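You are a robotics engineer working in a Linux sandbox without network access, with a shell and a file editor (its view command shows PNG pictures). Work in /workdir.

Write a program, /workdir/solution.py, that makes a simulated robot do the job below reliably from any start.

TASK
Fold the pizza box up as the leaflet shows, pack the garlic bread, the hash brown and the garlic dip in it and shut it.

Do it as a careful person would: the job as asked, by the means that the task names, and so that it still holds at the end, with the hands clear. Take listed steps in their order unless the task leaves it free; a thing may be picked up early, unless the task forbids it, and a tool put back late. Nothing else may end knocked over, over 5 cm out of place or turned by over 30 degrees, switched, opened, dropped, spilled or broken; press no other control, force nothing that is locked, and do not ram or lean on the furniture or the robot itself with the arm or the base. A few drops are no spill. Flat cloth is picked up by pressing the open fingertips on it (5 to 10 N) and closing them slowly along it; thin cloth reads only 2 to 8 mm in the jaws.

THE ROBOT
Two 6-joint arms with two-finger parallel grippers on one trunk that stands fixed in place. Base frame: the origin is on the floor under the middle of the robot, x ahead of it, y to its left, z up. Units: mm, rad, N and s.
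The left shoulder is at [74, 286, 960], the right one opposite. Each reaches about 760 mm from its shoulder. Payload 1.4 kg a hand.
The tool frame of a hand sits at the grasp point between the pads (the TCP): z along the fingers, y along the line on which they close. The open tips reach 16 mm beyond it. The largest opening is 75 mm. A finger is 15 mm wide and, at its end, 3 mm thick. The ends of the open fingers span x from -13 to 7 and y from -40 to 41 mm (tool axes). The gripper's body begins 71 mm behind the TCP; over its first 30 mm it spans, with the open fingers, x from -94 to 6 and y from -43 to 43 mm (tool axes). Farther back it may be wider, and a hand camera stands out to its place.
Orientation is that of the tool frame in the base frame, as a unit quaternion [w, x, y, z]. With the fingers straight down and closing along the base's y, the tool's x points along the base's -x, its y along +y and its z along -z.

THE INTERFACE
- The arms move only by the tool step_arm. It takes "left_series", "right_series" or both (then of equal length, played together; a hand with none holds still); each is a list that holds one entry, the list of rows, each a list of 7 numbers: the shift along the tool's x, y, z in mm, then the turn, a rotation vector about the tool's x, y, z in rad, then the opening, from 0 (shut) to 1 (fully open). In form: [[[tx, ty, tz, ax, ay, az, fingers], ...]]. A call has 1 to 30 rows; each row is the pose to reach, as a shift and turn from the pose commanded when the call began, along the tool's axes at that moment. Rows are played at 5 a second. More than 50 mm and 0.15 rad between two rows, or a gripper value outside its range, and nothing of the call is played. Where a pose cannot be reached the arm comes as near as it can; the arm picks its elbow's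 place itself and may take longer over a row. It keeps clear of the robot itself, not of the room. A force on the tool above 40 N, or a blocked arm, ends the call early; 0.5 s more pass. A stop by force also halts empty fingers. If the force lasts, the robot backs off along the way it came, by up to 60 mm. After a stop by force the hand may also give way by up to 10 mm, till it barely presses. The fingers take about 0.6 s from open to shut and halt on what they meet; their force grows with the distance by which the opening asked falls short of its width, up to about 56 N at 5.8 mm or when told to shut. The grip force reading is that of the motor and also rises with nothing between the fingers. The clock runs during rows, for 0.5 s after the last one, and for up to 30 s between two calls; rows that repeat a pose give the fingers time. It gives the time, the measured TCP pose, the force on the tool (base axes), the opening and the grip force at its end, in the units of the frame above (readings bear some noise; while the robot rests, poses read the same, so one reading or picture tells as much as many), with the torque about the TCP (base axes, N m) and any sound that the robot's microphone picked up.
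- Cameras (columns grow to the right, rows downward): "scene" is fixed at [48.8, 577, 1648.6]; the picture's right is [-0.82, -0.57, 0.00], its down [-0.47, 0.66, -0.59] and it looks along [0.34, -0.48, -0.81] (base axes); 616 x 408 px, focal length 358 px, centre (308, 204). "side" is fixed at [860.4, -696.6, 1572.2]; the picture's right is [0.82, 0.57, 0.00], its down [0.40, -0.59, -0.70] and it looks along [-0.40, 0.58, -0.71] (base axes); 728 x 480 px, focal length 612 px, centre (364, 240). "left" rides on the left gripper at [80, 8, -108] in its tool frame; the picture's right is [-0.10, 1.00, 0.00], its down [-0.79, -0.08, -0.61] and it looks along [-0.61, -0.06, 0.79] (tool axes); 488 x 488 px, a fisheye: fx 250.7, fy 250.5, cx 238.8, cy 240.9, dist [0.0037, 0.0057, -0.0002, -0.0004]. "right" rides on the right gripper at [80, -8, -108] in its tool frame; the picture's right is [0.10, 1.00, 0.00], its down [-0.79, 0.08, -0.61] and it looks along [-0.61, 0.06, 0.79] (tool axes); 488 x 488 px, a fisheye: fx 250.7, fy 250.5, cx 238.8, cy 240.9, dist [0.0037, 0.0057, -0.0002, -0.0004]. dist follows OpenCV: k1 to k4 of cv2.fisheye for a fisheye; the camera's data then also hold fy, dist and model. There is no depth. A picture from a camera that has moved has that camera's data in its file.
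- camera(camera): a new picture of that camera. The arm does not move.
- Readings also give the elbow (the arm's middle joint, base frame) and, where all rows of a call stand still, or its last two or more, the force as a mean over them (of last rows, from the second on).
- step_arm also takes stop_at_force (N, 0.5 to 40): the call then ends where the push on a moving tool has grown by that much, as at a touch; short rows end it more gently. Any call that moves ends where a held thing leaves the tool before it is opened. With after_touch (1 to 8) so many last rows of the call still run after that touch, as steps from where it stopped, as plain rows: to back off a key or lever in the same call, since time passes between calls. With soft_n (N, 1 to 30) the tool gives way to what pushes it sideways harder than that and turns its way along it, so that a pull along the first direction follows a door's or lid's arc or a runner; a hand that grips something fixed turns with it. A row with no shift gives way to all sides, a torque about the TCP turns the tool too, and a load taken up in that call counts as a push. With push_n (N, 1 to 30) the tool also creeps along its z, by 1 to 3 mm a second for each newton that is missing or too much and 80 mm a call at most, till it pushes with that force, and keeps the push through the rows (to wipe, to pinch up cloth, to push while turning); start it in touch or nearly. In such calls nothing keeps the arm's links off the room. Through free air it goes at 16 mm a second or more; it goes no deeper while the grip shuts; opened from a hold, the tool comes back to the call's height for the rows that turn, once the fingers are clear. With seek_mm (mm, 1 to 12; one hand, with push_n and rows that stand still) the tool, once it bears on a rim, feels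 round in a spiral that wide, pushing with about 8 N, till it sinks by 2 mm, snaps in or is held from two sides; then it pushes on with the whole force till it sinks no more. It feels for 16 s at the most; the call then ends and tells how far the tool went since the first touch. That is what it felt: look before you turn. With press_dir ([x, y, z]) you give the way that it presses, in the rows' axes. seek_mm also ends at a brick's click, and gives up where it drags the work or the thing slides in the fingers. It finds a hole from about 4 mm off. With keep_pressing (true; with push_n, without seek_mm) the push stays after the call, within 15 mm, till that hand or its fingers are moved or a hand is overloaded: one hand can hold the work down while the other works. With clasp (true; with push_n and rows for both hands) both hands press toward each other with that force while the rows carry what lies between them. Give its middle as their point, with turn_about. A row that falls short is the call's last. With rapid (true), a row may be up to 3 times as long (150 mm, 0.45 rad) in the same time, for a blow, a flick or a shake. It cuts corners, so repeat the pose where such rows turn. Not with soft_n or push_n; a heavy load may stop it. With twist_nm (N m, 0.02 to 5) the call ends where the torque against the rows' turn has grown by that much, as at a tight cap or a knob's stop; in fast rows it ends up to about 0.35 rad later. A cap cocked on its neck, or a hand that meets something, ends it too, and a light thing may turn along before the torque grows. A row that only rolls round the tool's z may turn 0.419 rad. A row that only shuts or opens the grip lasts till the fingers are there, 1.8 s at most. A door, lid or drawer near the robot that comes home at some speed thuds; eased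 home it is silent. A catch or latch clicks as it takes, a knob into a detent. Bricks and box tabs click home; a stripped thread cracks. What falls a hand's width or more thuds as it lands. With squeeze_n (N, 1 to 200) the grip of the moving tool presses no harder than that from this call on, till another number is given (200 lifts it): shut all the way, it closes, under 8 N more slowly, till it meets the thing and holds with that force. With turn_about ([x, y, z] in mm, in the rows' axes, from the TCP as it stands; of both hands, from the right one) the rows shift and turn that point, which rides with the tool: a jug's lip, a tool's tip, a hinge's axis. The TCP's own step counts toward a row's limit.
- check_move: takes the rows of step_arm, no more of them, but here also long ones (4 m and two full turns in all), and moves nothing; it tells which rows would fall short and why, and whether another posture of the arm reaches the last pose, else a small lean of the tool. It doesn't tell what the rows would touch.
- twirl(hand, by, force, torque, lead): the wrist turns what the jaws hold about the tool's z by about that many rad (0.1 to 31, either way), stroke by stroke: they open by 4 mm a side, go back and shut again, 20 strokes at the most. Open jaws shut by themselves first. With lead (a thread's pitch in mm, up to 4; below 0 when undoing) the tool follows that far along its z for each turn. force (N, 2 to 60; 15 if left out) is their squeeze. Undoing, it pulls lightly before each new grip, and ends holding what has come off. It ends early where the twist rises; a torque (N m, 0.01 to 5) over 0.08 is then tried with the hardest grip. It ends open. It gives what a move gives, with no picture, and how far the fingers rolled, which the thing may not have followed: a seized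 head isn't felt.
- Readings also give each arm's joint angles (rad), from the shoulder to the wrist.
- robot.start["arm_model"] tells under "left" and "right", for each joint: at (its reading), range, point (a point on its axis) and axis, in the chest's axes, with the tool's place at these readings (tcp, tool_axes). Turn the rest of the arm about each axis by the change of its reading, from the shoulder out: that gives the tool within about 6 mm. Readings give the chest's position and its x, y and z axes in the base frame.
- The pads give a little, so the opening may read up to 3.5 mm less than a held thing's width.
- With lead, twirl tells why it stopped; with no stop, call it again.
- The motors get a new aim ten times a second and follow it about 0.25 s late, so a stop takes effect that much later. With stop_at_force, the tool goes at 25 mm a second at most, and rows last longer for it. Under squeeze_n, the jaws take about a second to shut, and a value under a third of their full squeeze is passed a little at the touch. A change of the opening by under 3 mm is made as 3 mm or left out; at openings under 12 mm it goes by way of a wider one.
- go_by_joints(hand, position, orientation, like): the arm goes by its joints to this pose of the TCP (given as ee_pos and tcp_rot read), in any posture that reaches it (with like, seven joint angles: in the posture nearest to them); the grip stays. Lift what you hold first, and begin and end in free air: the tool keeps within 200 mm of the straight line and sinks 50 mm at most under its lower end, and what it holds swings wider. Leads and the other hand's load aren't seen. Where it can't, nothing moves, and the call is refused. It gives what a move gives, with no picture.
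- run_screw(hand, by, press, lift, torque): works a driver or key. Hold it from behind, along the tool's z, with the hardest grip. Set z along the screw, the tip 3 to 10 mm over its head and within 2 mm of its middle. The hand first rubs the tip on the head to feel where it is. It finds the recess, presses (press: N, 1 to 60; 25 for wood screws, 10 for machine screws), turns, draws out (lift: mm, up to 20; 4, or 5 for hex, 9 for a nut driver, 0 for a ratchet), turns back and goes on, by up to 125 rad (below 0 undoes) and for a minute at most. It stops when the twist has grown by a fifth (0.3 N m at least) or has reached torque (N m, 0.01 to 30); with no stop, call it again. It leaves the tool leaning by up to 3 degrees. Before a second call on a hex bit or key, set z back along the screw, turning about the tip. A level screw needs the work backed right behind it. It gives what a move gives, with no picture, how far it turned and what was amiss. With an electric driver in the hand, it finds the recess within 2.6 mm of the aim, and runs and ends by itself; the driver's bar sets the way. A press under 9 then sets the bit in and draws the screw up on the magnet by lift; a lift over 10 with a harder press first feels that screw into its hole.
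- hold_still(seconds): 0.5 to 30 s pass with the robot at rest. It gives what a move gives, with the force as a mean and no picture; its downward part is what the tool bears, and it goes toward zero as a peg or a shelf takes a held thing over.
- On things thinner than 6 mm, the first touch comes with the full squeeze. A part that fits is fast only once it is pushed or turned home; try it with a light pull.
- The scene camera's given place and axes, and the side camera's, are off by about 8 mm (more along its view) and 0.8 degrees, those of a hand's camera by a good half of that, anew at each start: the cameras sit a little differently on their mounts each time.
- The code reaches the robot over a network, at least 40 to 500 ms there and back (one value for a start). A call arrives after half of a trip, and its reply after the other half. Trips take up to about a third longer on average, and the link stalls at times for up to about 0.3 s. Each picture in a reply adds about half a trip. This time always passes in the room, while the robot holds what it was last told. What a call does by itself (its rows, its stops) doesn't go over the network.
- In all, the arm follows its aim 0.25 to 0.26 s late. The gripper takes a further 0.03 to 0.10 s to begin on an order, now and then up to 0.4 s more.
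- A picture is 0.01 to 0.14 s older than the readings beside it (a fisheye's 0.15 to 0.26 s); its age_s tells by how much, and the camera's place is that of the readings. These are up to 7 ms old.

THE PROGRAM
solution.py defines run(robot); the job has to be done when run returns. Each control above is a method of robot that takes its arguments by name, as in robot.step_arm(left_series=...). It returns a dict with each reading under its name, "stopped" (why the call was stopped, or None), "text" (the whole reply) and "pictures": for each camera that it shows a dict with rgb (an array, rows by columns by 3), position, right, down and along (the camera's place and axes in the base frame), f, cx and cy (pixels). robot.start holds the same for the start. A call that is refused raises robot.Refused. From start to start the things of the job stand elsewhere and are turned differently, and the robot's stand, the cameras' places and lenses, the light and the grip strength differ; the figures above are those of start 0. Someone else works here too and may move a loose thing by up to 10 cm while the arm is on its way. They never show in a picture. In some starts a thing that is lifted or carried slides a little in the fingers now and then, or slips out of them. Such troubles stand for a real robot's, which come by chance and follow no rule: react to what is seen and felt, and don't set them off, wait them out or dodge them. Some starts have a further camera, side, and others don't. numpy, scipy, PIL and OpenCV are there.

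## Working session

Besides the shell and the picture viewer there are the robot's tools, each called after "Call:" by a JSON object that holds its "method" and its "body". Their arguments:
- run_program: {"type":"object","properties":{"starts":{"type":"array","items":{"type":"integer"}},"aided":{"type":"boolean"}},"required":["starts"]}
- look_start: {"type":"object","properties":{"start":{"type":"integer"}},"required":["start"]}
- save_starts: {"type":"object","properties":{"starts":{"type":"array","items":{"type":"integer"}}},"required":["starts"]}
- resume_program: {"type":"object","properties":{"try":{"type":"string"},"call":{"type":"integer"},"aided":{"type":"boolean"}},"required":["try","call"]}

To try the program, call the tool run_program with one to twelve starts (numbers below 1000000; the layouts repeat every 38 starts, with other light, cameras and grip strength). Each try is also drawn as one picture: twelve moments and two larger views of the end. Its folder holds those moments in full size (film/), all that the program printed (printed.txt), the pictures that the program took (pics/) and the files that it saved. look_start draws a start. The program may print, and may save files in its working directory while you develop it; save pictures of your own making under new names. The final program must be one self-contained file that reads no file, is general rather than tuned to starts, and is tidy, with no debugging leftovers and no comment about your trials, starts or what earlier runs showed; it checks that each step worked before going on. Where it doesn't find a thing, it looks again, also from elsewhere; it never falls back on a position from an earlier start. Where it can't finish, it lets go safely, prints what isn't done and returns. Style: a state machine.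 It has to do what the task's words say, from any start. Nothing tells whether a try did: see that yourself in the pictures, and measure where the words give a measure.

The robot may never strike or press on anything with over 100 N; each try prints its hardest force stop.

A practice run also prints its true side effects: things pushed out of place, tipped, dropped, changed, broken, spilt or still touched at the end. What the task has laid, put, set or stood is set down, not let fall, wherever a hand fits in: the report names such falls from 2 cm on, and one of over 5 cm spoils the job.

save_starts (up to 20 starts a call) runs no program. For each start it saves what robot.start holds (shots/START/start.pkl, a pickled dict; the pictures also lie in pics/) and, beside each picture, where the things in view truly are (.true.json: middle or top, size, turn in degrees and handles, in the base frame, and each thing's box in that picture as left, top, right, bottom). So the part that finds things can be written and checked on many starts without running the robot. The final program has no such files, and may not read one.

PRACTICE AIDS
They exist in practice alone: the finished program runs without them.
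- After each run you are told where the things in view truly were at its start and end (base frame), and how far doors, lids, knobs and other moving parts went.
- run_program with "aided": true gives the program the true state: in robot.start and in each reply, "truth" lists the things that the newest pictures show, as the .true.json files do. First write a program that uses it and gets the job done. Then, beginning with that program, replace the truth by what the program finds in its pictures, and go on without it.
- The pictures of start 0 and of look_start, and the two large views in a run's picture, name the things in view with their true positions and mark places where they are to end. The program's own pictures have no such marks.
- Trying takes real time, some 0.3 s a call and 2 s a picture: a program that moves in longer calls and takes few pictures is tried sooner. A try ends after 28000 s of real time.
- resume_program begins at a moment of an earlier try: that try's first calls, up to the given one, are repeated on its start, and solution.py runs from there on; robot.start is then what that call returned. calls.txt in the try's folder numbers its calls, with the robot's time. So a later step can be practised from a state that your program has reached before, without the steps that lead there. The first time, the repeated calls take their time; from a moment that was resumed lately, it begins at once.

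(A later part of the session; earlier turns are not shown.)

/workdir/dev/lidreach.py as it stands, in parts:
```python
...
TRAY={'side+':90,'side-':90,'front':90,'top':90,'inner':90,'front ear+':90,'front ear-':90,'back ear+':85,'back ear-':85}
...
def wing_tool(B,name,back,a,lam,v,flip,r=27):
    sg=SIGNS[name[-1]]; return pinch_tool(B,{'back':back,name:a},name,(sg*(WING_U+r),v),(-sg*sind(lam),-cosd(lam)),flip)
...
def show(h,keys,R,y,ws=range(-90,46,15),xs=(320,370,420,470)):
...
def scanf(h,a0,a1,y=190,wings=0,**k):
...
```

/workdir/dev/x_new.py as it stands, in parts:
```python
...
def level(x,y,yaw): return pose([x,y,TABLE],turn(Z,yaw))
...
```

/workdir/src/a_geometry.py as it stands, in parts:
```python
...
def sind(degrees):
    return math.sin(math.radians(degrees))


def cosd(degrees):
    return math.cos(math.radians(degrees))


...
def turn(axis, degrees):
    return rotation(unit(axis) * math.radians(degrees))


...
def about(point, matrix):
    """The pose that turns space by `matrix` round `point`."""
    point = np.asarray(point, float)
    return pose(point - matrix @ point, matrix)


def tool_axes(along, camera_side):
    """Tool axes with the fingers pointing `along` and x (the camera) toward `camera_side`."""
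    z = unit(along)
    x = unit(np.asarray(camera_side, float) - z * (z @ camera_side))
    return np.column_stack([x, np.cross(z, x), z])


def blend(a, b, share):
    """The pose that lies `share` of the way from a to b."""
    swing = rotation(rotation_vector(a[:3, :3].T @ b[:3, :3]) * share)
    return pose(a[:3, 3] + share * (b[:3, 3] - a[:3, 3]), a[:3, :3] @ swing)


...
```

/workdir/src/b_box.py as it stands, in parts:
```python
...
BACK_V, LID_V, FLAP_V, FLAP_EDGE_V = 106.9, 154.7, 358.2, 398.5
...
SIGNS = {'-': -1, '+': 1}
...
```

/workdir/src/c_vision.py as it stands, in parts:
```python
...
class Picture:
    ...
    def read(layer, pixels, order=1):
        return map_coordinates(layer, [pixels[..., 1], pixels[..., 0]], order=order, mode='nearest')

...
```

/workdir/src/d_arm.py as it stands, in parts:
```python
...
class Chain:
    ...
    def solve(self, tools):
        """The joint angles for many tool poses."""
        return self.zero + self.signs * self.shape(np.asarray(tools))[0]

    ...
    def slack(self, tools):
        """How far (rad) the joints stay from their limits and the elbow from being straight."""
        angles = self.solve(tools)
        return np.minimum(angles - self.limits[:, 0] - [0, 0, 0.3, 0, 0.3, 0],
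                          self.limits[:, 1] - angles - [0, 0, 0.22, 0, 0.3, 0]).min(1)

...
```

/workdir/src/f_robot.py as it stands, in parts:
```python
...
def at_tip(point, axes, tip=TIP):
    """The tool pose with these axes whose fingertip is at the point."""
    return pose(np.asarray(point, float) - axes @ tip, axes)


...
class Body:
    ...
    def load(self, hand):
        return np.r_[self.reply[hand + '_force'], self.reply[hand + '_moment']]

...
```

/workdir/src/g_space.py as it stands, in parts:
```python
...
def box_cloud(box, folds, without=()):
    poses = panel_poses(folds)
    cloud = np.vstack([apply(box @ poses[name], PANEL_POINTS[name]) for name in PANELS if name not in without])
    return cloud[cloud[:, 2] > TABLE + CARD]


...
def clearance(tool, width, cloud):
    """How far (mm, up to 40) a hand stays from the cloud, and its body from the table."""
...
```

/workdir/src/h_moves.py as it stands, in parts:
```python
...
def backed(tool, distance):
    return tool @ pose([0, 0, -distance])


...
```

```bash
cd /workdir; ls runs | tail -8; ls runs/056_start35 runs/056_start35/pics runs/056_start35/film; python3 - <<'P'
import pickle
D=pickle.load(open('runs/056_start35/log.pkl','rb')); print(D['snaps'].keys(),D['marks'])
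d=pickle.loads(D['snaps'][max(D['snaps'])])
for k,t in d['truth'].items(): print(k,{a:b for a,b in t.items() if a not in('name','box')})
P
cat dev/reach.py; cat dev/fake.py
```

```text
049_start35
050_start35
051_start35
052_start35
053_start35
054_start35
055_start35
056_start35
runs/056_start35:
calls.txt
film
film.png
log.pkl
pics
printed.txt
solution.py

runs/056_start35/film:
00_363s.png
01_363s.png
02_363s.png
03_363s.png
04_363s.png
05_363s.png
06_377s.png
07_377s.png
08_377s.png
09_377s.png
10_377s.png
11_377s.png

runs/056_start35/pics:
172_right.json
172_right.png
174_right.json
174_right.png
176_right.json
176_right.png
182_right.json
182_right.png
dict_keys([143]) {}
pizza box {'centre': [362.0, 187.0, 741.0], 'size': [203.0, 213.0, 3.0], 'yaw': -15.0, 'tilt': 0, 'foot_top_z': [740.0, 743.0]}
garlic bread {'centre': [444.0, -226.0, 760.0], 'size': [104.0, 49.0, 21.0], 'yaw': -170.0, 'tilt': 0, 'foot_top_z': [750.0, 771.0]}
pizza box inside {'top': [363.0, 188.0, 743.0], 'size': [176.0, 176.0], 'yaw': -15.0}
hash brown {'centre': [444.0, -136.0, 759.0], 'size': [76.0, 48.0, 18.0], 'yaw': -180.0, 'tilt': 0, 'foot_top_z': [750.0, 768.0]}
garlic dip {'centre': [415.0, -56.0, 764.0], 'size': [53.0, 53.0, 28.0], 'yaw': -162.0, 'tilt': 0, 'foot_top_z': [750.0, 778.0]}
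pizza box left front ear {'centre': [266.0, 105.0, 765.0], 'handles': [[288.0, 99.0, 755.0]], 'moves': 'turns', 'axis': [0.02, -0.01, 1.0], 'pivot': [238.0, 113.0, 766.0], 'now': 89.6, 'shut_open': [90.0, 0.0]}
pizza box front wall {'centre': [335.0, 83.0, 766.0], 'moves': 'turns', 'axis': [-0.97, 0.26, 0.0], 'pivot': [335.0, 84.0, 742.0], 'now': 89.4, 'shut_open': [90.0, 0.0]}
pizza box wall top {'centre': [335.0, 87.0, 789.0], 'moves': 'turns', 'axis': [-0.97, 0.26, 0.0], 'pivot': [335.0, 83.0, 790.0], 'now': 93.3, 'shut_open': [90.0, 0.0]}
pizza box inner wall {'centre': [336.0, 90.0, 766.0], 'handles': [[337.0, 91.0, 750.0]], 'moves': 'turns', 'axis': [-0.97, 0.26, 0.0], 'pivot': [336.0, 90.0, 789.0], 'now': 85.9, 'shut_open': [90.0, 0.0]}
pizza box left side {'centre': [265.0, 213.0, 766.0], 'moves': 'turns', 'axis': [0.26, 0.97, 0.0], 'pivot': [264.0, 213.0, 741.0], 'now': 91.3, 'shut_open': [90.0, 0.0]}
pizza box right front ear {'centre': [405.0, 68.0, 765.0], 'handles': [[383.0, 74.0, 761.0]], 'moves': 'turns', 'axis': [0.0, 0.0, -1.0], 'pivot': [434.0, 61.0, 766.0], 'now': 89.6, 'shut_open': [90.0, 0.0]}
order board {'centre': [435.0, -142.0, 745.0], 'size': [200.0, 280.0, 10.0], 'yaw': -174.0, 'tilt': 0, 'foot_top_z': [740.0, 750.0]}
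pizza box right side {'centre': [460.0, 160.0, 766.0], 'moves': 'turns', 'axis': [-0.26, -0.97, 0.0], 'pivot': [460.0, 160.0, 742.0], 'now': 90.0, 'shut_open': [90.0, 0.0]}
pizza box left back ear {'centre': [318.0, 310.0, 765.0], 'handles': [[338.0, 308.0, 755.0]], 'moves': 'turns', 'axis': [-0.02, 0.01, -1.0], 'pivot': [291.0, 312.0, 766.0], 'now': 80.2, 'shut_open': [90.0, 0.0]}
pizza box back wall {'centre': [396.0, 313.0, 741.0], 'moves': 'turns', 'axis': [0.97, -0.26, 0.0], 'pivot': [390.0, 290.0, 741.0], 'now': 0.1, 'shut_open': [90.0, 0.0]}
pizza box right back ear {'centre': [462.0, 272.0, 765.0], 'handles': [[444.0, 281.0, 761.0]], 'moves': 'turns', 'axis': [0.0, 0.0, 1.0], 'pivot': [487.0, 260.0, 766.0], 'now': 79.5, 'shut_open': [90.0, 0.0]}
pizza box lid {'centre': [428.0, 434.0, 742.0], 'moves': 'turns', 'axis': [0.97, -0.26, 0.0], 'pivot': [402.0, 336.0, 742.0], 'now': -0.0, 'shut_open': [90.0, 0.0]}
pizza box left lid wing {'centre': [317.0, 467.0, 742.0], 'handles': [[307.0, 481.0, 742.0]], 'moves': 'turns', 'axis': [0.26, 0.97, 0.0], 'pivot': [334.0, 459.0, 741.0], 'now': 0.3, 'shut_open': [90.0, 0.0]}
pizza box right lid wing {'centre': [538.0, 497.0, 742.0], 'handles': [[552.0, 506.0, 742.0]], 'moves': 'turns', 'axis': [-0.13, -0.99, 0.0], 'pivot': [519.0, 496.0, 741.0], 'now': 1.4, 'shut_open': [90.0, 0.0]}
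pizza box leaflet {'centre': [772.0, 138.0, 873.0], 'size': [420.0, 193.0, 265.0], 'yaw': -80.0, 'tilt': 0, 'foot_top_z': [740.0, 1005.0]}
pizza box lid flap {'centre': [438.0, 629.0, 742.0], 'handles': [[440.0, 641.0, 742.0]], 'moves': 'turns', 'axis': [0.99, -0.13, 0.0], 'pivot': [436.0, 609.0, 741.0], 'now': 0.0, 'shut_open': [90.0, 0.0]}
import sys,pickle
exec(open('/workdir/dev/lib.py').read()); exec(open('/workdir/dev/x_common.py').read()); exec(open('/workdir/dev/x_new.py').read())
st=pickle.load(open('/workdir/shots/0/start.pkl','rb')); CH={h:Chain(st['arm_model'][h],np.array([0,0,960.])) for h in HANDS}
def table(name,h,fn,xs=range(320,461,20),ys=range(60,361,30),yaw=0,opts=(1,-1)):
    print(name,h,'yaw',yaw,' y:',*['%4d'%y for y in ys])
    for x in xs:
        row=[]
        for y in ys:
            B=pose([x,y,740],turn(Z,yaw)); row.append(max(min(min(CH[h].slack(np.array(T)).min()*100,min(clearance(t,20,TRUNK) for t in T)),40) for T in [fn(B,f) for f in opts]))
        print(' '*(len(name)+len(h)+6),x,'  ',*['%4d'%v if v>0 else '   .' for v in row])
"""dry run of an experiment: a robot that just follows its rows"""
import pickle,sys,json,glob,numpy as np
g={}; exec(compile(open('/workdir/solution.py').read(),'solution.py','exec'),g); globals().update(g)
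class Fake:
    class Refused(Exception): pass
    def __init__(s,n):
        s.start=pickle.load(open(f'/workdir/shots/{n}/start.pkl','rb')); L=pickle.load(open('/workdir/dev/layouts.pkl','rb'))[n]
        for k in TN: L.setdefault('pizza box '+k,dict(name='pizza box '+k,now=0.))
        s.start['truth']=list(L.values()); s.r=dict(s.start); s.ch={h:Chain(s.start['arm_model'][h],np.array(s.start['chest position'])) for h in HANDS}
    def step_arm(s,**kw):
        for h in HANDS:
            if h+'_series' in kw:
                rows=np.array(kw[h+'_series'][0]); json.dumps(kw); T0=read_pose(s.r,h); Ts=[T0]+[T0@pose(r[:3],rotation(r[3:6])) for r in rows]
                assert len(rows)<=30 and all(gap(a,b)[0]<=50 and gap(a,b)[1]<=.15 for a,b in zip(Ts,Ts[1:])),'row too long'
                if s.ch[h].slack(np.array(Ts)).min()<-0.05: print('LIMIT',s.ch[h].slack(np.array(Ts)).min())
                T=Ts[-1]; q=Rotation.from_matrix(T[:3,:3]).as_quat(); a=s.ch[h].solve([T])[0]
                s.r.update({h+'_ee_pos':T[:3,3],h+'_tcp_rot':[q[3],*q[:3]],h+'_gripper_width':rows[-1,6]*75,h+'_joint angles':np.insert(a,2,0),'t':s.r['t']+.2*len(rows)+.8})
        return dict(s.r)
    def hold_still(s,seconds): s.r['t']+=seconds; return dict(s.r)
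    def camera(s,camera): s.r['t']+=.6; return dict(s.r)
class F: share=1
g['Body'].touched=lambda *a:0
g['dev_look']=lambda *a,**k:F; g['fit_mount']=lambda *a:(np.zeros(6),np.eye(6))
import os; os.chdir('/tmp'); g['run'](Fake(int(sys.argv[1])))
```

```bash
cd /workdir; cat src/c_vision.py; cat dev/mont.py
```

```text
# --------------------------------------------------------------------------
# Pictures
# --------------------------------------------------------------------------

class Picture:
    """A picture with its lens; `eye` is the camera's pose (x right, y down, z along)."""

    def __init__(self, data):
        self.rgb = np.asarray(data['rgb'], np.float32)
        axes = np.column_stack([data['right'], data['down'], data['along']])
        self.eye = pose(data['position'], Rotation.from_matrix(axes).as_matrix())
        self.focal = np.array([data['f'], data.get('fy', data['f'])])
        self.centre = np.array([data['cx'], data['cy']])
        self.dist = data['dist'] if data.get('model') == 'fisheye' else None
        smooth = gaussian_filter(self.rgb, (0.6, 0.6, 0))
        red, blue = smooth[..., 0], smooth[..., 2]
        self.warmth = (red - blue) / (red + blue + 25)
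        self.light = np.log(smooth.mean(2) + 12)
        self.usable = np.zeros(self.light.shape, np.uint8)
        self.usable[4:-4, 4:-4] = 1
        if self.dist is not None:
            rows, columns = np.indices(self.usable.shape)
            self.usable[np.hypot(columns - self.centre[0], rows - self.centre[1]) > 1.06 * self.focal[0]] = 0

    def project(self, points):
        """Pixels of points given in the camera's frame."""
        side, depth = points[..., :2], points[..., 2:]
        if self.dist is None:
            return self.centre + self.focal * side / np.maximum(depth, 1e-3)
        radius = np.linalg.norm(side, axis=-1, keepdims=True) + 1e-9
        angle = np.minimum(np.arctan2(radius, depth), 1.7)
        bent = angle * (1 + sum(k * angle ** (2 * i + 2) for i, k in enumerate(self.dist)))
        return self.centre + self.focal * side * bent / radius

    def rays(self, pixels):
        """Unit directions, in the camera's frame, of pixels."""
        side = (np.asarray(pixels, float) - self.centre) / self.focal
        bent = np.linalg.norm(side, axis=-1, keepdims=True) + 1e-9
        if self.dist is None:
            angle = np.arctan(bent)
        else:
            angle = bent
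            for _ in range(5):
                angle = bent / (1 + sum(k * angle ** (2 * i + 2) for i, k in enumerate(self.dist)))
        return np.concatenate([side / bent * np.sin(angle), np.cos(angle)], -1)

    @staticmethod
    def read(layer, pixels, order=1):
        return map_coordinates(layer, [pixels[..., 1], pixels[..., 0]], order=order, mode='nearest')

    def sees(self, pixels):
        return self.read(self.usable, pixels, 0) > 0

    def hide(self, hulls):
        """Marks convex bodies, given in the camera's frame, as covering the picture."""
        cover = np.zeros_like(self.usable)
        for hull in hulls:
            share = np.linspace(0, 1, 5)[:, None, None, None]
            lines = self.project(hull[:, None] * share + hull[None] * (1 - share)).reshape(-1, 2)
            cv2.fillConvexPoly(cover, cv2.convexHull(np.clip(lines, -2000, 2000).astype(np.int32)), 1)
        self.usable[cv2.dilate(cover, np.ones((11, 11), np.uint8)) > 0] = 0


OUTLINE, OVERLAP, SCORE = 0, 1, 2
LINE_WEIGHTS = np.array([1.0, 0.5, 0.4])


def mark_places(poses, chosen, lifts):
    frames = np.array([poses[name] for name in PANELS])[MARK_PANEL[chosen]]
    places = MARK_PLACE[chosen] + lifts[:, None] * Z
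    return np.einsum('nij,nj->ni', frames[:, :3, :3], places) + frames[:, :3, 3], frames[:, :3, :3]


class Lines:
    """The box's lines as a picture should show them, from the camera pose `eye` in the box's frame.

    An OUTLINE has card on its inner side only, an OVERLAP on both, a SCORE is an unfolded crease.
    """

    def __init__(self, picture, eye, folds, panels=None):
        poses = panel_poses(folds)
        every = np.arange(len(MARK_PANEL))
        middle, axes = mark_places(poses, every, np.zeros(len(every)))
        along = np.einsum('nij,nj->ni', axes, MARK_ALONG)
        out = np.einsum('nij,nj->ni', axes, MARK_OUT)
        sight = middle - eye[:3, 3]
        aside = unit(np.cross(along, sight))
        aside *= np.sign((aside * out).sum(1))[:, None]
        facing = -np.sign((axes[:, :, 2] * sight).sum(1))
        fold = np.array([abs(folds.get(name, 0)) for name in PANELS])[MARK_PANEL]
        score = MARK_CREASE & (fold < 20)
        lifts = CARD / 2 * np.where(score, facing, np.sign((axes[:, :, 2] * aside).sum(1)))
        places = middle + lifts[:, None] * axes[:, :, 2]
        distance = np.linalg.norm(sight, axis=1)
        hidden = first_hits(poses, eye[:3, 3], places - 1.0 * out).min(0) < 1 - 9 / distance
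        backed = np.isfinite(first_hits(poses, eye[:3, 3], places + 2.0 * aside).min(0))
        narrow = np.isfinite(first_hits(poses, eye[:3, 3], places + 5.0 * aside).min(0))
        kinds = np.where(score, SCORE, np.where(backed, OVERLAP, OUTLINE))
        into = inverse(eye)
        pixels = picture.project(apply(into, places))
        tangents = picture.project(apply(into, places + along)) - pixels
        normals = unit(tangents)[:, ::-1] * [1, -1]
        outward = picture.project(apply(into, places + aside)) - pixels
        normals *= np.sign((normals * outward).sum(1))[:, None]
        keep = (~hidden & picture.sees(pixels) & (np.linalg.norm(tangents, axis=1) > 0.15)
                & (np.abs((axes[:, :, 2] * unit(sight)).sum(1)) > 0.06) & (score | (backed == narrow)))
        if panels is not None:
            keep &= np.isin(MARK_PANEL, [list(PANELS).index(name) for name in panels])
        self.chosen, self.lifts, self.kinds = every[keep], lifts[keep], kinds[keep]
        self.places, self.pixels, self.normals = places[keep], pixels[keep], normals[keep]

    def evidence(self, picture, reach):
        """How much each line shows (0 to 1) when moved along its normal, and those shifts in pixels."""
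        shifts = np.arange(-reach - 3, reach + 3.01, 0.5)
        tangents = self.normals[:, ::-1] * [1, -1]
        grid = (self.pixels[:, None, None] + shifts[None, :, None, None] * self.normals[:, None, None]
                + np.array([-2., 0, 2])[None, None, :, None] * tangents[:, None, None])
        warmth = picture.read(picture.warmth, grid).mean(2)
        light = picture.read(picture.light, grid).mean(2)
        outline = (warmth[:, 3:-9] - warmth[:, 9:-3]) / 0.10
        overlap = np.abs(light[:, 4:-8] - light[:, 8:-4]) / 0.12
        score = (np.minimum(light[:, :-12], light[:, 12:]) - light[:, 6:-6]) / 0.04
        on_card = np.minimum(warmth[:, :-12], warmth[:, 12:]) > picture.card_warmth - 0.08
        by_card = warmth[:, :-12] > picture.card_warmth - 0.08
        kinds = self.kinds[:, None]
        value = np.where(kinds == OUTLINE, outline * by_card, np.where(kinds == OVERLAP, overlap, score) * on_card)
        value = np.maximum(value, 0) * picture.sees(grid[:, 6:-6, 1])
        return value / (1 + value), shifts[6:-6]

    def match(self, picture, reach):
        """How far along its normal each line is found, and its weight (0 if it is not)."""
        value, shifts = self.evidence(picture, reach)
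        best = (value * (1 - 0.35 * (shifts / reach) ** 2)).argmax(1).clip(1, len(shifts) - 2)
        rows = np.arange(len(best))
        sharp = value / (1 - value)
        before, peak, after = (sharp[rows, best + k] for k in (-1, 0, 1))
        fine = 0.25 * (after - before) / np.maximum(2 * peak - before - after, 1e-6)
        found = (peak > 0.45) & (peak >= np.maximum(before, after))
        return shifts[best] + fine.clip(-0.5, 0.5), found * LINE_WEIGHTS[self.kinds]


def card_warmth(picture, eye, folds):
    """The card's colour in this picture, from where the box should lie."""
    poses = panel_poses(folds)
    spots = np.vstack([apply(poses[name], np.c_[0.8 * panel.hull + 0.2 * panel.middle, np.zeros(len(panel.hull))])
                       for name, panel in PANELS.items()] +
                      [[(u, v, CARD) for u in range(-80, 81, 20) for v in range(-80, 81, 20)]])
    pixels = picture.project(apply(inverse(eye), spots))
    pixels = pixels[picture.sees(pixels)]
    return np.percentile(picture.read(picture.warmth, pixels), 70) if len(pixels) else 0.2


def shifted(eye, change, pivot):
    """The pose moved by three shifts (mm) and three turns (degrees) round the pivot."""
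    return pose(change[:3]) @ about(pivot, rotation(np.radians(change[3:6]))) @ eye


def shift_between(eye, moved, pivot):
    move = moved @ inverse(eye)
    return np.r_[apply(move, pivot) - pivot, np.degrees(rotation_vector(move[:3, :3]))]


class Fit:
    """The camera's pose in the box's frame, and the `loose` folds, fitted to a picture.

    `spread` is the covariance of the guess, as `shifted` round the camera counts it.
    `loose` maps each fold that may change to its own spread in degrees.
    """

    def __init__(self, picture, eye, spread, folds, loose, panels=None):
        self.picture, self.guess, self.given, self.names = picture, eye, folds, list(loose)
        prior = block_diag(spread, np.diag(np.square(list(loose.values()))))[:6 + len(loose), :6 + len(loose)]
        self.change, self.covariance = np.zeros(len(prior)), prior
        self.count, self.share = 0, 0.0
        for reach in (None, 5, 3, 2):
            lines = Lines(picture, *self.state(self.change), panels)
            if len(lines.pixels) < 8:
                break
            now = self.offsets(lines, self.change)
            slopes = np.array([(self.offsets(lines, self.change + 0.01 * e) - now) / 0.01
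                               for e in np.eye(len(prior))]).T
            if reach is None:
                self.change = self.search(lines, slopes, prior)
            else:
                self.refine(lines, slopes, prior, reach)
        self.eye, self.folds = self.state(self.change)
        self.doubts = dict(zip(self.names, np.sqrt(np.diag(self.covariance))[6:]))

    def state(self, change):
        folds = dict(self.given)
        for name, delta in zip(self.names, change[6:]):
            folds[name] = folds.get(name, 0) + delta
        return shifted(self.guess, change, self.guess[:3, 3]), folds

    def offsets(self, lines, change):
        eye, folds = self.state(change)
        places = mark_places(panel_poses(folds), lines.chosen, lines.lifts)[0]
        return ((self.picture.project(apply(inverse(eye), places)) - lines.pixels) * lines.normals).sum(1)

    def search(self, lines, slopes, prior):
        """Tries many changes, ever closer round those that lay most lines on the picture's."""
        root = np.linalg.cholesky(prior)
        slopes = slopes @ root
        reach = min(math.ceil(3 * np.percentile(np.linalg.norm(slopes, axis=1), 80)), 60)
        if reach <= 4:
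            return self.change
        value, shifts = lines.evidence(self.picture, reach)
        value = np.maximum(value - 0.15, 0) * LINE_WEIGHTS[lines.kinds][:, None] ** 2
        value[:, [0, -1]] = 0
        chance = np.random.default_rng(0)
        tries = chance.normal(size=(6000, len(prior))) * 1.2
        for blur in reach / np.array([7, 9, 12, 16, 24, 40]):
            wide = gaussian_filter(maximum_filter1d(value, 1 + 2 * round(blur), axis=1), (0, blur + 1))
            index = np.rint((tries @ slopes.T - shifts[0]) * 2).astype(int).clip(0, len(shifts) - 1)
            total = wide[np.arange(len(wide)), index].sum(1) - 0.15 * (tries ** 2).sum(1)
            best = tries[np.argsort(-total)[:60]]
            mixed = best[chance.integers(60, size=(3, 2500))]
            tries = np.vstack([best, mixed[0] + chance.uniform(0.1, 0.7, (2500, 1)) * (mixed[1] - mixed[2])])
        return root @ best[0]

    def refine(self, lines, slopes, prior, reach):
        found, weight = lines.match(self.picture, reach)
        stiffness, step = np.linalg.inv(prior), np.zeros(len(prior))
        for width in (reach, reach / 2, reach / 3, reach / 4, reach / 4):
            trust = weight / (1 + ((slopes @ step - found) / max(width, 0.6)) ** 2) ** 2
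            information = slopes.T @ (slopes * trust[:, None]) + stiffness
            step = np.linalg.solve(information, slopes.T @ (trust * found) - stiffness @ self.change)
        self.change = self.change + step
        self.covariance = np.linalg.inv(information)
        good = (weight > 0) & (np.abs(slopes @ step - found) < 1.0)
        outline = lines.kinds == OUTLINE
        self.count, self.share = int(good.sum()), float(good[outline].sum() / max(outline.sum(), 1))
import sys,glob
from PIL import Image, ImageDraw
def mont(files,out,cols=3,scale=1.0,gain=1.0,crop=None):
    ims=[Image.open(f).convert('RGB') for f in files]
    if crop: ims=[i.crop(crop) for i in ims]
    if gain!=1: ims=[i.point(lambda v:int(255*(v/255)**(1/gain))) for i in ims]
    ims=[i.resize((int(i.width*scale),int(i.height*scale)),Image.LANCZOS) for i in ims]
    w=max(i.width for i in ims);h=max(i.height for i in ims)
    M=Image.new('RGB',(w*min(cols,len(ims)),h*((len(ims)+cols-1)//cols)))
    for k,(i,f) in enumerate(zip(ims,files)):
        ImageDraw.Draw(i).text((3,3),f.split('/')[-1],fill='red'); M.paste(i,((k%cols)*w,(k//cols)*h))
    M.save(out)
if __name__=='__main__':
    import argparse
    a=argparse.ArgumentParser(); a.add_argument('files',nargs='+'); a.add_argument('-o',default='view/a.png'); a.add_argument('-c',type=int,default=3); a.add_argument('-s',type=float,default=1); a.add_argument('-g',type=float,default=1); a.add_argument('--crop',type=int,nargs=4)
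    a=a.parse_args(); mont(a.files,a.o,a.c,a.s,a.g,a.crop)
```

View /workdir/runs/056_start35/film.png

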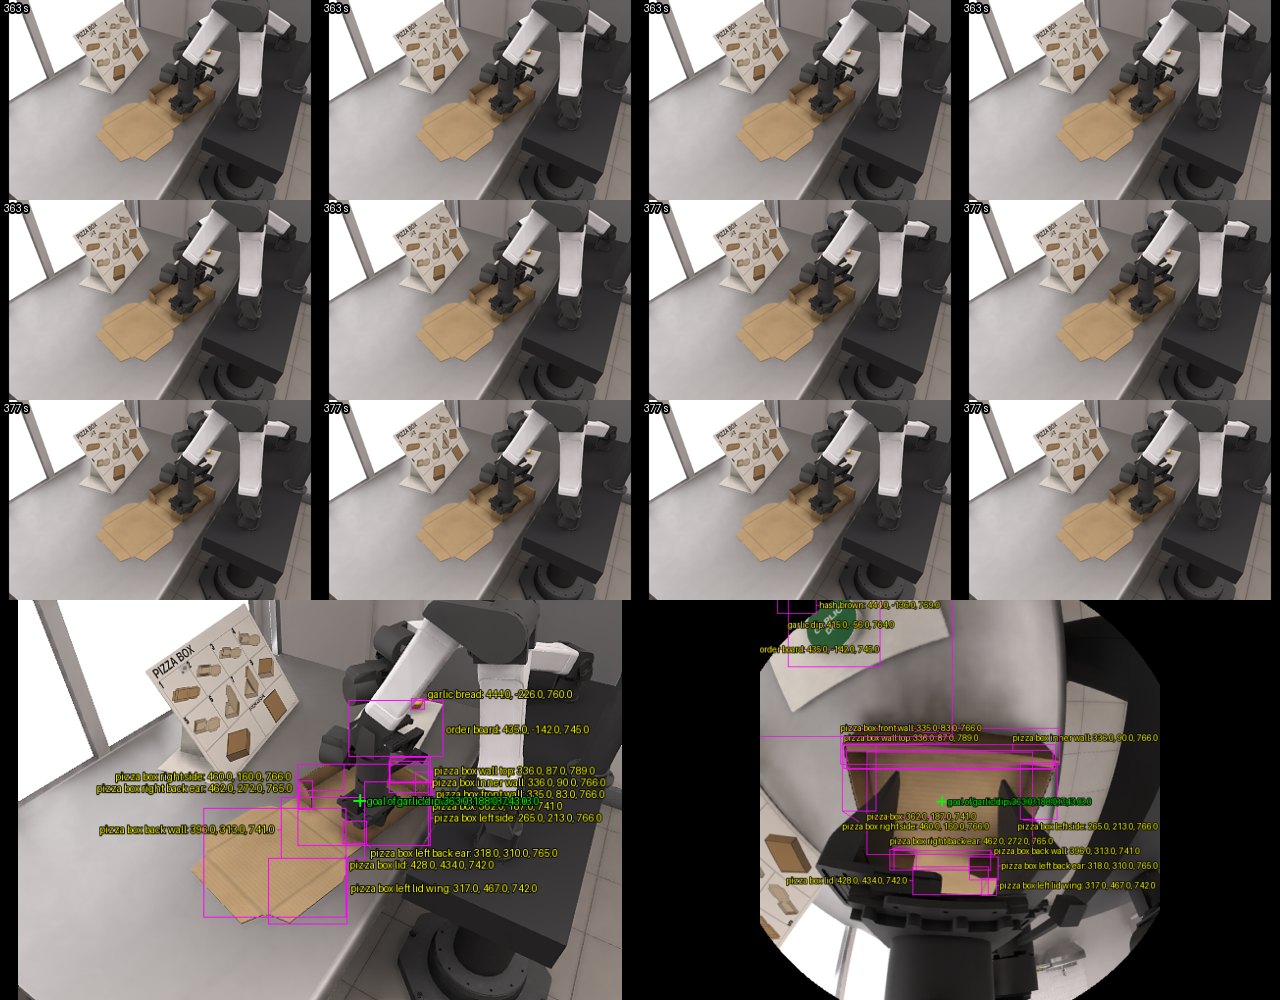

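View /workdir/start0/pics/000_side.png

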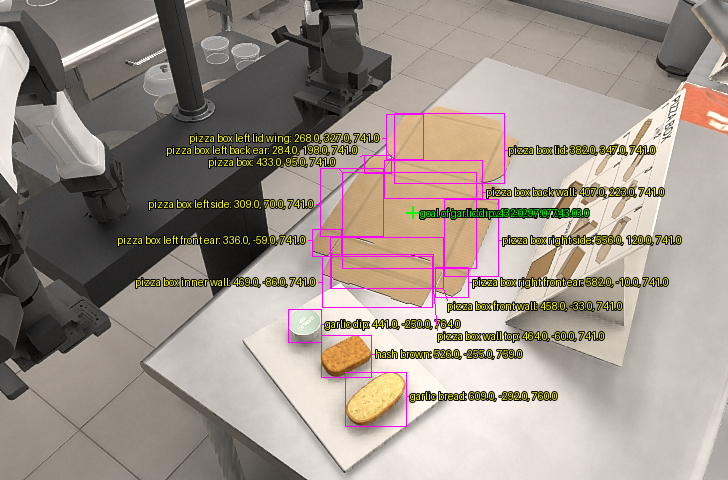

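```bash
cd /workdir; cat > /tmp/s1.py <<'P'
exec(open('/workdir/dev/lidreach.py').read())
def wallgrip(u,lean,flip,depth=28):
    along=np.array([sind(lean),0,-cosd(lean)])
    return at_tip([u,-103.2,51-depth],tool_axes(along,flip*X))
def tipped(B,a): return B@about([0,BACK_V,1.5],turn(X,-a))
for y1 in (187,140,100):
  print('end y',y1)
  for w in (-15,0,15):
    row=[]
    for x in (330,362,400,440):
        bst=(0,None)
        for u,lean,f in itertools.product((-50,0,50),(0,15,30,45),(1,-1)):
            K=wallgrip(u,lean,f); B0=level(x,187,-15); B1=level(x,y1,w)
            T=np.array([backed(B0@K,50)]+[tipped(blend(B0,B1,k),98*k)@K for k in np.linspace(0,1,9)])
            s=min(CH['left'].slack(T).min()*100,min(clearance(t,10,OBS) for t in T),clearance(level(0,0,0)@K,10,box_cloud(level(0,0,0),TRAY,['front','top','inner','front ear+','front ear-'])))
            if s>bst[0]: bst=(s,(u,lean,f))
        row.append('%3.0f %-16s'%(bst[0],bst[1]))
    print(w,*row)
P
python3 /tmp/s1.py
```

```text
end y 187
-15   0 None               0 None               0 None               0 None            
0   0 None               0 None               0 None               0 None            
15   0 None               0 None               0 None               0 None            
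end y 140
-15   0 None               0 None               0 None               0 None            
0   0 None               0 None               0 None               0 None            
15   0 None               0 None               0 None               0 None            
end y 100
-15   0 None               0 None               0 None               0 None            
0   0 None               0 None               0 None               0 None            
15   0 None               0 None               0 None               0 None            
```

```bash
cd /workdir; cat > /tmp/s1.py <<'P'
exec(open('/workdir/dev/lidreach.py').read())
def wallgrip(u,lean,flip,depth=28):
    along=np.array([sind(lean),0,-cosd(lean)])
    return at_tip([u,-103.2,51-depth],tool_axes(along,flip*X))
def tipped(B,a): return B@about([0,BACK_V,1.5],turn(X,-a))
ch=CH['left']; print(np.degrees(ch.limits))
for lean in (0,30):
 for f in (1,-1):
  K=wallgrip(0,lean,f); B0=level(362,187,-15); B1=level(400,100,10)
  T=np.array([backed(B0@K,50)]+[tipped(blend(B0,B1,k),98*k)@K for k in np.linspace(0,1,7)])
  print(lean,f,clearance(level(0,0,0)@K,10,box_cloud(level(0,0,0),TRAY,['front','top','inner','front ear+','front ear-'])))
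  for t in T: print(np.degrees(ch.solve([t])[0]),round(ch.slack([t])[0]*100),round(clearance(t,10,OBS)),t[:3,3])
P
python3 /tmp/s1.py
```

```text
[[-148.  173.]
 [ -88.  118.]
 [   2.  175.]
 [ -88.   88.]
 [   2.  178.]
 [-118.  118.]]
0 1 40.0
[  41.    17.2  121.    41.8   90.  -154. ] -63 40 [333.4  87.8 829. ]
[  41.    24.6  124.9   30.5   90.  -154. ] -63 40 [333.4  87.8 779. ]
[  31.3   14.5  124.5   35.1   74.7 -158.8] -71 40 [350.5  90.2 836.6]
[  19.5    8.4  124.1   39.4   58.3 -164.9] -82 40 [366.9 108.8 886.5]
[   6.4    6.9  123.9   44.7   41.2 -174. ] -98 40 [378.9 141.  924.7]
[ -6.6  11.8 122.6  56.4  25.1 168.2] -88 40 [383.8 182.2 948.1]
[-18.4  29.2 117.   90.   15.1 122.9] -9 40 [380.1 227.3 954.8]
[-27.9  52.7 116.7 125.3  19.6  66.7] -65 40 [367.9 270.3 944.3]
0 -1 40.0
[35.1 33.2 96.8 50.  90.  20.1] 66 40 [337.2  86.8 829. ]
[ 35.1  38.8 100.5  40.8  90.   20.1] 82 40 [337.2  86.8 779. ]
[26.5 31.3 99.7 44.4 74.3 16.3] 76 40 [354.5  89.4 836.6]
[16.4 26.8 99.2 47.8 57.9 11.5] 68 40 [370.9 108.4 886.5]
[ 5.5 25.6 99.1 51.8 41.1  4.5] 38 40 [382.9 140.8 924.7]
[-5.4 29.  98.2 60.9 24.9 -8.9] 10 40 [387.8 182.3 948.1]
[-15.3  43.   90.4  94.8  12.6 -48.9] -12 40 [384.1 227.7 954.8]
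[ -23.3   63.9   90.   147.5   15.5 -120.4] -104 40 [371.9 271.  944.3]
30 1 -8.127124361855294
[  54.1    6.2  155.5   -5.8  108.4 -144.8] -47 6 [301.7  96.3 819.2]
[  50.3   22.5  152.8  -20.4  106.8 -148.5] -53 10 [325.9  89.8 775.9]
[  41.9    6.1  154.1  -13.9   92.9 -145.4] -48 28 [342.8  90.8 833.6]
[  31.1   -6.   155.5  -11.2   77.4 -141.7] -41 40 [359.  108.1 883.8]
[  18.2  -13.6  158.4  -14.    60.4 -136.6] -32 40 [371.1 138.9 922.6]
[   4.   -15.3  163.8  -26.4   42.8 -127.6] -17 40 [376.1 179.1 946.8]
[  -9.9   -1.9  172.2  -64.3   27.2 -108.5] -17 40 [372.8 223.4 954.4]
[ -21.7   52.8  171.1 -154.8   19.7  -66.2] -117 10 [360.9 265.9 944.8]
30 -1 34.127124361855294
[ 43.7   8.2 137.4   7.6 103.9  25.4] 44 -2 [305.1  95.4 821.2]
[ 41.4  20.2 135.3  -2.8 102.9  23.3] 47 13 [329.2  88.9 777.9]
[ 31.7   9.2 135.1   2.   87.2  26.1] 48 40 [346.3  90.7 835.5]
[ 19.9   2.1 135.7   3.1  70.1  29.3] 47 40 [362.6 108.7 885.5]
[  6.7  -1.2 138.1  -0.8  52.1  33.9] 42 40 [374.6 140.3 923.9]
[ -6.5  -0.  143.1 -13.1  34.3  42.4] 26 40 [379.5 181.1 947.6]
[-18.4   9.8 151.6 -48.8  19.1  64.3] 0 40 [376.  225.7 954.7]
[ -28.    48.1  150.  -137.8   14.1  123. ] -87 40 [363.9 268.4 944.5]
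```

```bash
cd /workdir; cat > /tmp/s1.py <<'P'
exec(open('/workdir/dev/lidreach.py').read())
def wallgrip(u,lean,flip,depth=28):
    along=np.array([sind(lean),0,-cosd(lean)])
    return at_tip([u,-103.2,51-depth],tool_axes(along,flip*X))
def tipped(B,a): return B@about([0,BACK_V,1.5],turn(X,-a))
for y1 in (187,120,60,0):
  print('end y',y1)
  for w in (-15,0,15):
    row=[]
    for x in (362,400,440,470):
        bst=(0,None)
        for u,lean,f in itertools.product((-40,0,50),(0,12,25),(-1,)):
            K=wallgrip(u,lean,f); B0=level(max(362,x-40),187,-15); B1=level(x,y1,w)
            for top in range(98,30,-4):
                T=np.array([backed(B0@K,50)]+[tipped(blend(B0,B1,k),top*k)@K for k in np.linspace(0,1,7)])
                if CH['left'].slack(T).min()>.1 and min(clearance(t,10,OBS) for t in T)>10: break
            if top>bst[0]: bst=(top,(u,lean))
        row.append('%3.0f %-12s'%(bst[0],bst[1]))
    print(w,*row)
P
python3 /tmp/s1.py
```

```text
end y 187
-15  62 (0, 12)       62 (0, 12)       62 (0, 25)       62 (-40, 25)   
0  66 (-40, 0)      62 (-40, 0)      66 (50, 25)      62 (-40, 0)    
15  70 (50, 25)      70 (50, 25)      70 (0, 25)       74 (50, 25)    
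end y 120
-15  62 (-40, 0)      62 (0, 12)       62 (-40, 12)     62 (-40, 12)   
0  70 (50, 25)      70 (50, 25)      70 (0, 25)       70 (-40, 25)   
15  78 (50, 25)      78 (50, 25)      78 (0, 25)       82 (-40, 25)   
end y 60
-15  66 (-40, 0)      66 (-40, 0)      66 (0, 25)       66 (-40, 25)   
0  74 (50, 25)      74 (50, 25)      74 (0, 25)       74 (-40, 25)   
15  78 (0, 12)       86 (50, 25)      86 (0, 25)       90 (50, 25)    
end y 0
-15  74 (50, 25)      70 (50, 25)      70 (0, 25)       70 (-40, 25)   
0  86 (50, 25)      86 (50, 25)      86 (0, 25)       86 (-40, 25)   
15  86 (50, 12)      86 (0, 12)       86 (-40, 12)     90 (0, 12)     
```

```bash
cd /workdir; cat > /tmp/s2.py <<'P'
exec(open('/workdir/dev/lidreach.py').read())
def scan2(name,h,a0,a1,y,b0,**k):
    keys=[];R=[]
    for (lam,v),f,b1 in itertools.product(((45,335),(20,331),(10,331),(0,331)),(-SIGNS[name[-1]],),(40,54,70,85)):
        keys.append((lam,b1)); R.append([backed(wing_tool(I,name,b0,a0,lam,v,f),35)]+[wing_tool(I,name,b0+(b1-b0)*min(1,1.5*k),a0+(a1-a0)*k,lam,v,f) for k in np.linspace(0,1,7)])
    print(name,h,a0,a1,'y',y,'b0',b0); show(h,keys,R,y,**k)
for b0 in (38,):
  for y in (170,250):
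    for n in('wing+','wing-'): scan2(n,'right',0,157,y,b0,ws=range(-240,-149,15),xs=(330,370,410,450))
for y in (170,250): scanf('right',0,120,y,wings=90,ws=range(-255,-119,15),xs=(330,370,410,450))
P
time python3 /tmp/s2.py
```

```text
wing+ right 0 157 y 170 b0 38
-240  4 0,70                 14 0,70                 14 0,70                 14 0,54                
-225 22 20,54                14 10,54                14 10,54                13 0,54                
-210 16 10,70                16 10,70                14 20,54                11 20,54               
-195  7 45,40                                                                                       
wing- right 0 157 y 170 b0 38
-240                                                                         11 45,40               
-225 12 45,40                12 45,40                19 20,54                35 20,54               
-210 28 20,54                35 10,54                40 0,54                 40 0,54                
-195 36 0,70                 33 0,70                 27 10,54                16 10,40               
-180  5 0,70                                                                                        
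wing+ right 0 157 y 250 b0 38
-225 20 20,40                14 0,54                 14 0,54                 13 10,54               
-210 15 0,54                 15 0,54                 13 0,40                 18 0,40                
-195 14 20,54                 6 20,40                 3 20,40                 4 0,40                
wing- right 0 157 y 250 b0 38
-240                                                                          8 0,70                
-225 14 45,40                13 45,40                18 20,54                33 20,54               
-210 34 20,54                40 10,54                40 10,54                40 0,54                
-195 40 0,54                 40 0,54                 28 0,40                  7 0,40                
-180  7 0,54                                                                                        
flap right 0 120 y 170 wings 90 350
-255 13 65,40,-1,54,30        9 65,-30,-1,54,30                               7 45,-60,-1,70,30     
-240                                                                         16 45,-60,-1,54,10     
-225                          1 90,-50,1,70,10       13 90,-50,1,54,10       13 65,40,1,54,10       
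-210 12 90,-50,1,54,10       13 90,-50,-1,54,10      12 90,50,1,54,10        19 115,-40,-1,54,10    
-195 13 90,50,1,54,10        24 115,-40,1,70,10      40 115,-40,1,70,10      39 115,-40,1,70,10     
-180 40 115,-40,1,70,10      40 115,-40,1,70,10      40 115,30,1,54,10       40 115,30,1,70,10      
-165 40 115,-40,1,70,10      40 115,30,1,70,10       40 115,30,1,70,10       40 135,60,1,90,10      
-150 40 115,30,1,54,10       40 135,60,1,90,10       40 135,60,1,90,10       26 135,60,1,90,30      
-135 40 135,60,1,70,30       34 135,60,1,90,54       40 135,60,1,90,54       21 135,60,1,90,70      
-120 40 135,60,1,90,54       32 135,60,1,90,54       19 135,60,1,90,70       11 135,60,1,90,70      
flap right 0 120 y 250 wings 90 350
-255 13 65,-30,-1,30,30       4 45,-60,-1,90,30                               3 45,-60,-1,30,30     
-240  9 45,-60,-1,70,30                                                      15 45,-60,-1,54,10     
-225                          5 45,-60,-1,54,10                               3 65,40,1,54,10       
-210                          2 65,40,1,54,10                                                       
-195                         18 115,-40,-1,70,10     13 115,-40,-1,70,10      5 115,30,1,70,10      
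-180 40 115,-40,1,70,10      39 115,-40,1,70,10      40 115,30,1,54,10       38 115,30,1,54,10      
-165 40 115,-40,1,54,10      40 115,30,1,70,10       40 115,30,1,70,10       40 135,60,1,70,10      
-150 40 135,60,1,90,10       40 135,60,1,90,10       35 135,60,1,90,10       22 135,60,1,90,30      
-135 40 135,60,1,70,30       26 135,60,1,70,30       30 135,60,1,90,54        6 135,60,1,90,70      
-120 40 135,60,1,90,54       30 135,60,1,90,54                                                      
real	0m4.687s
user	0m4.827s
sys	0m0.044s
```

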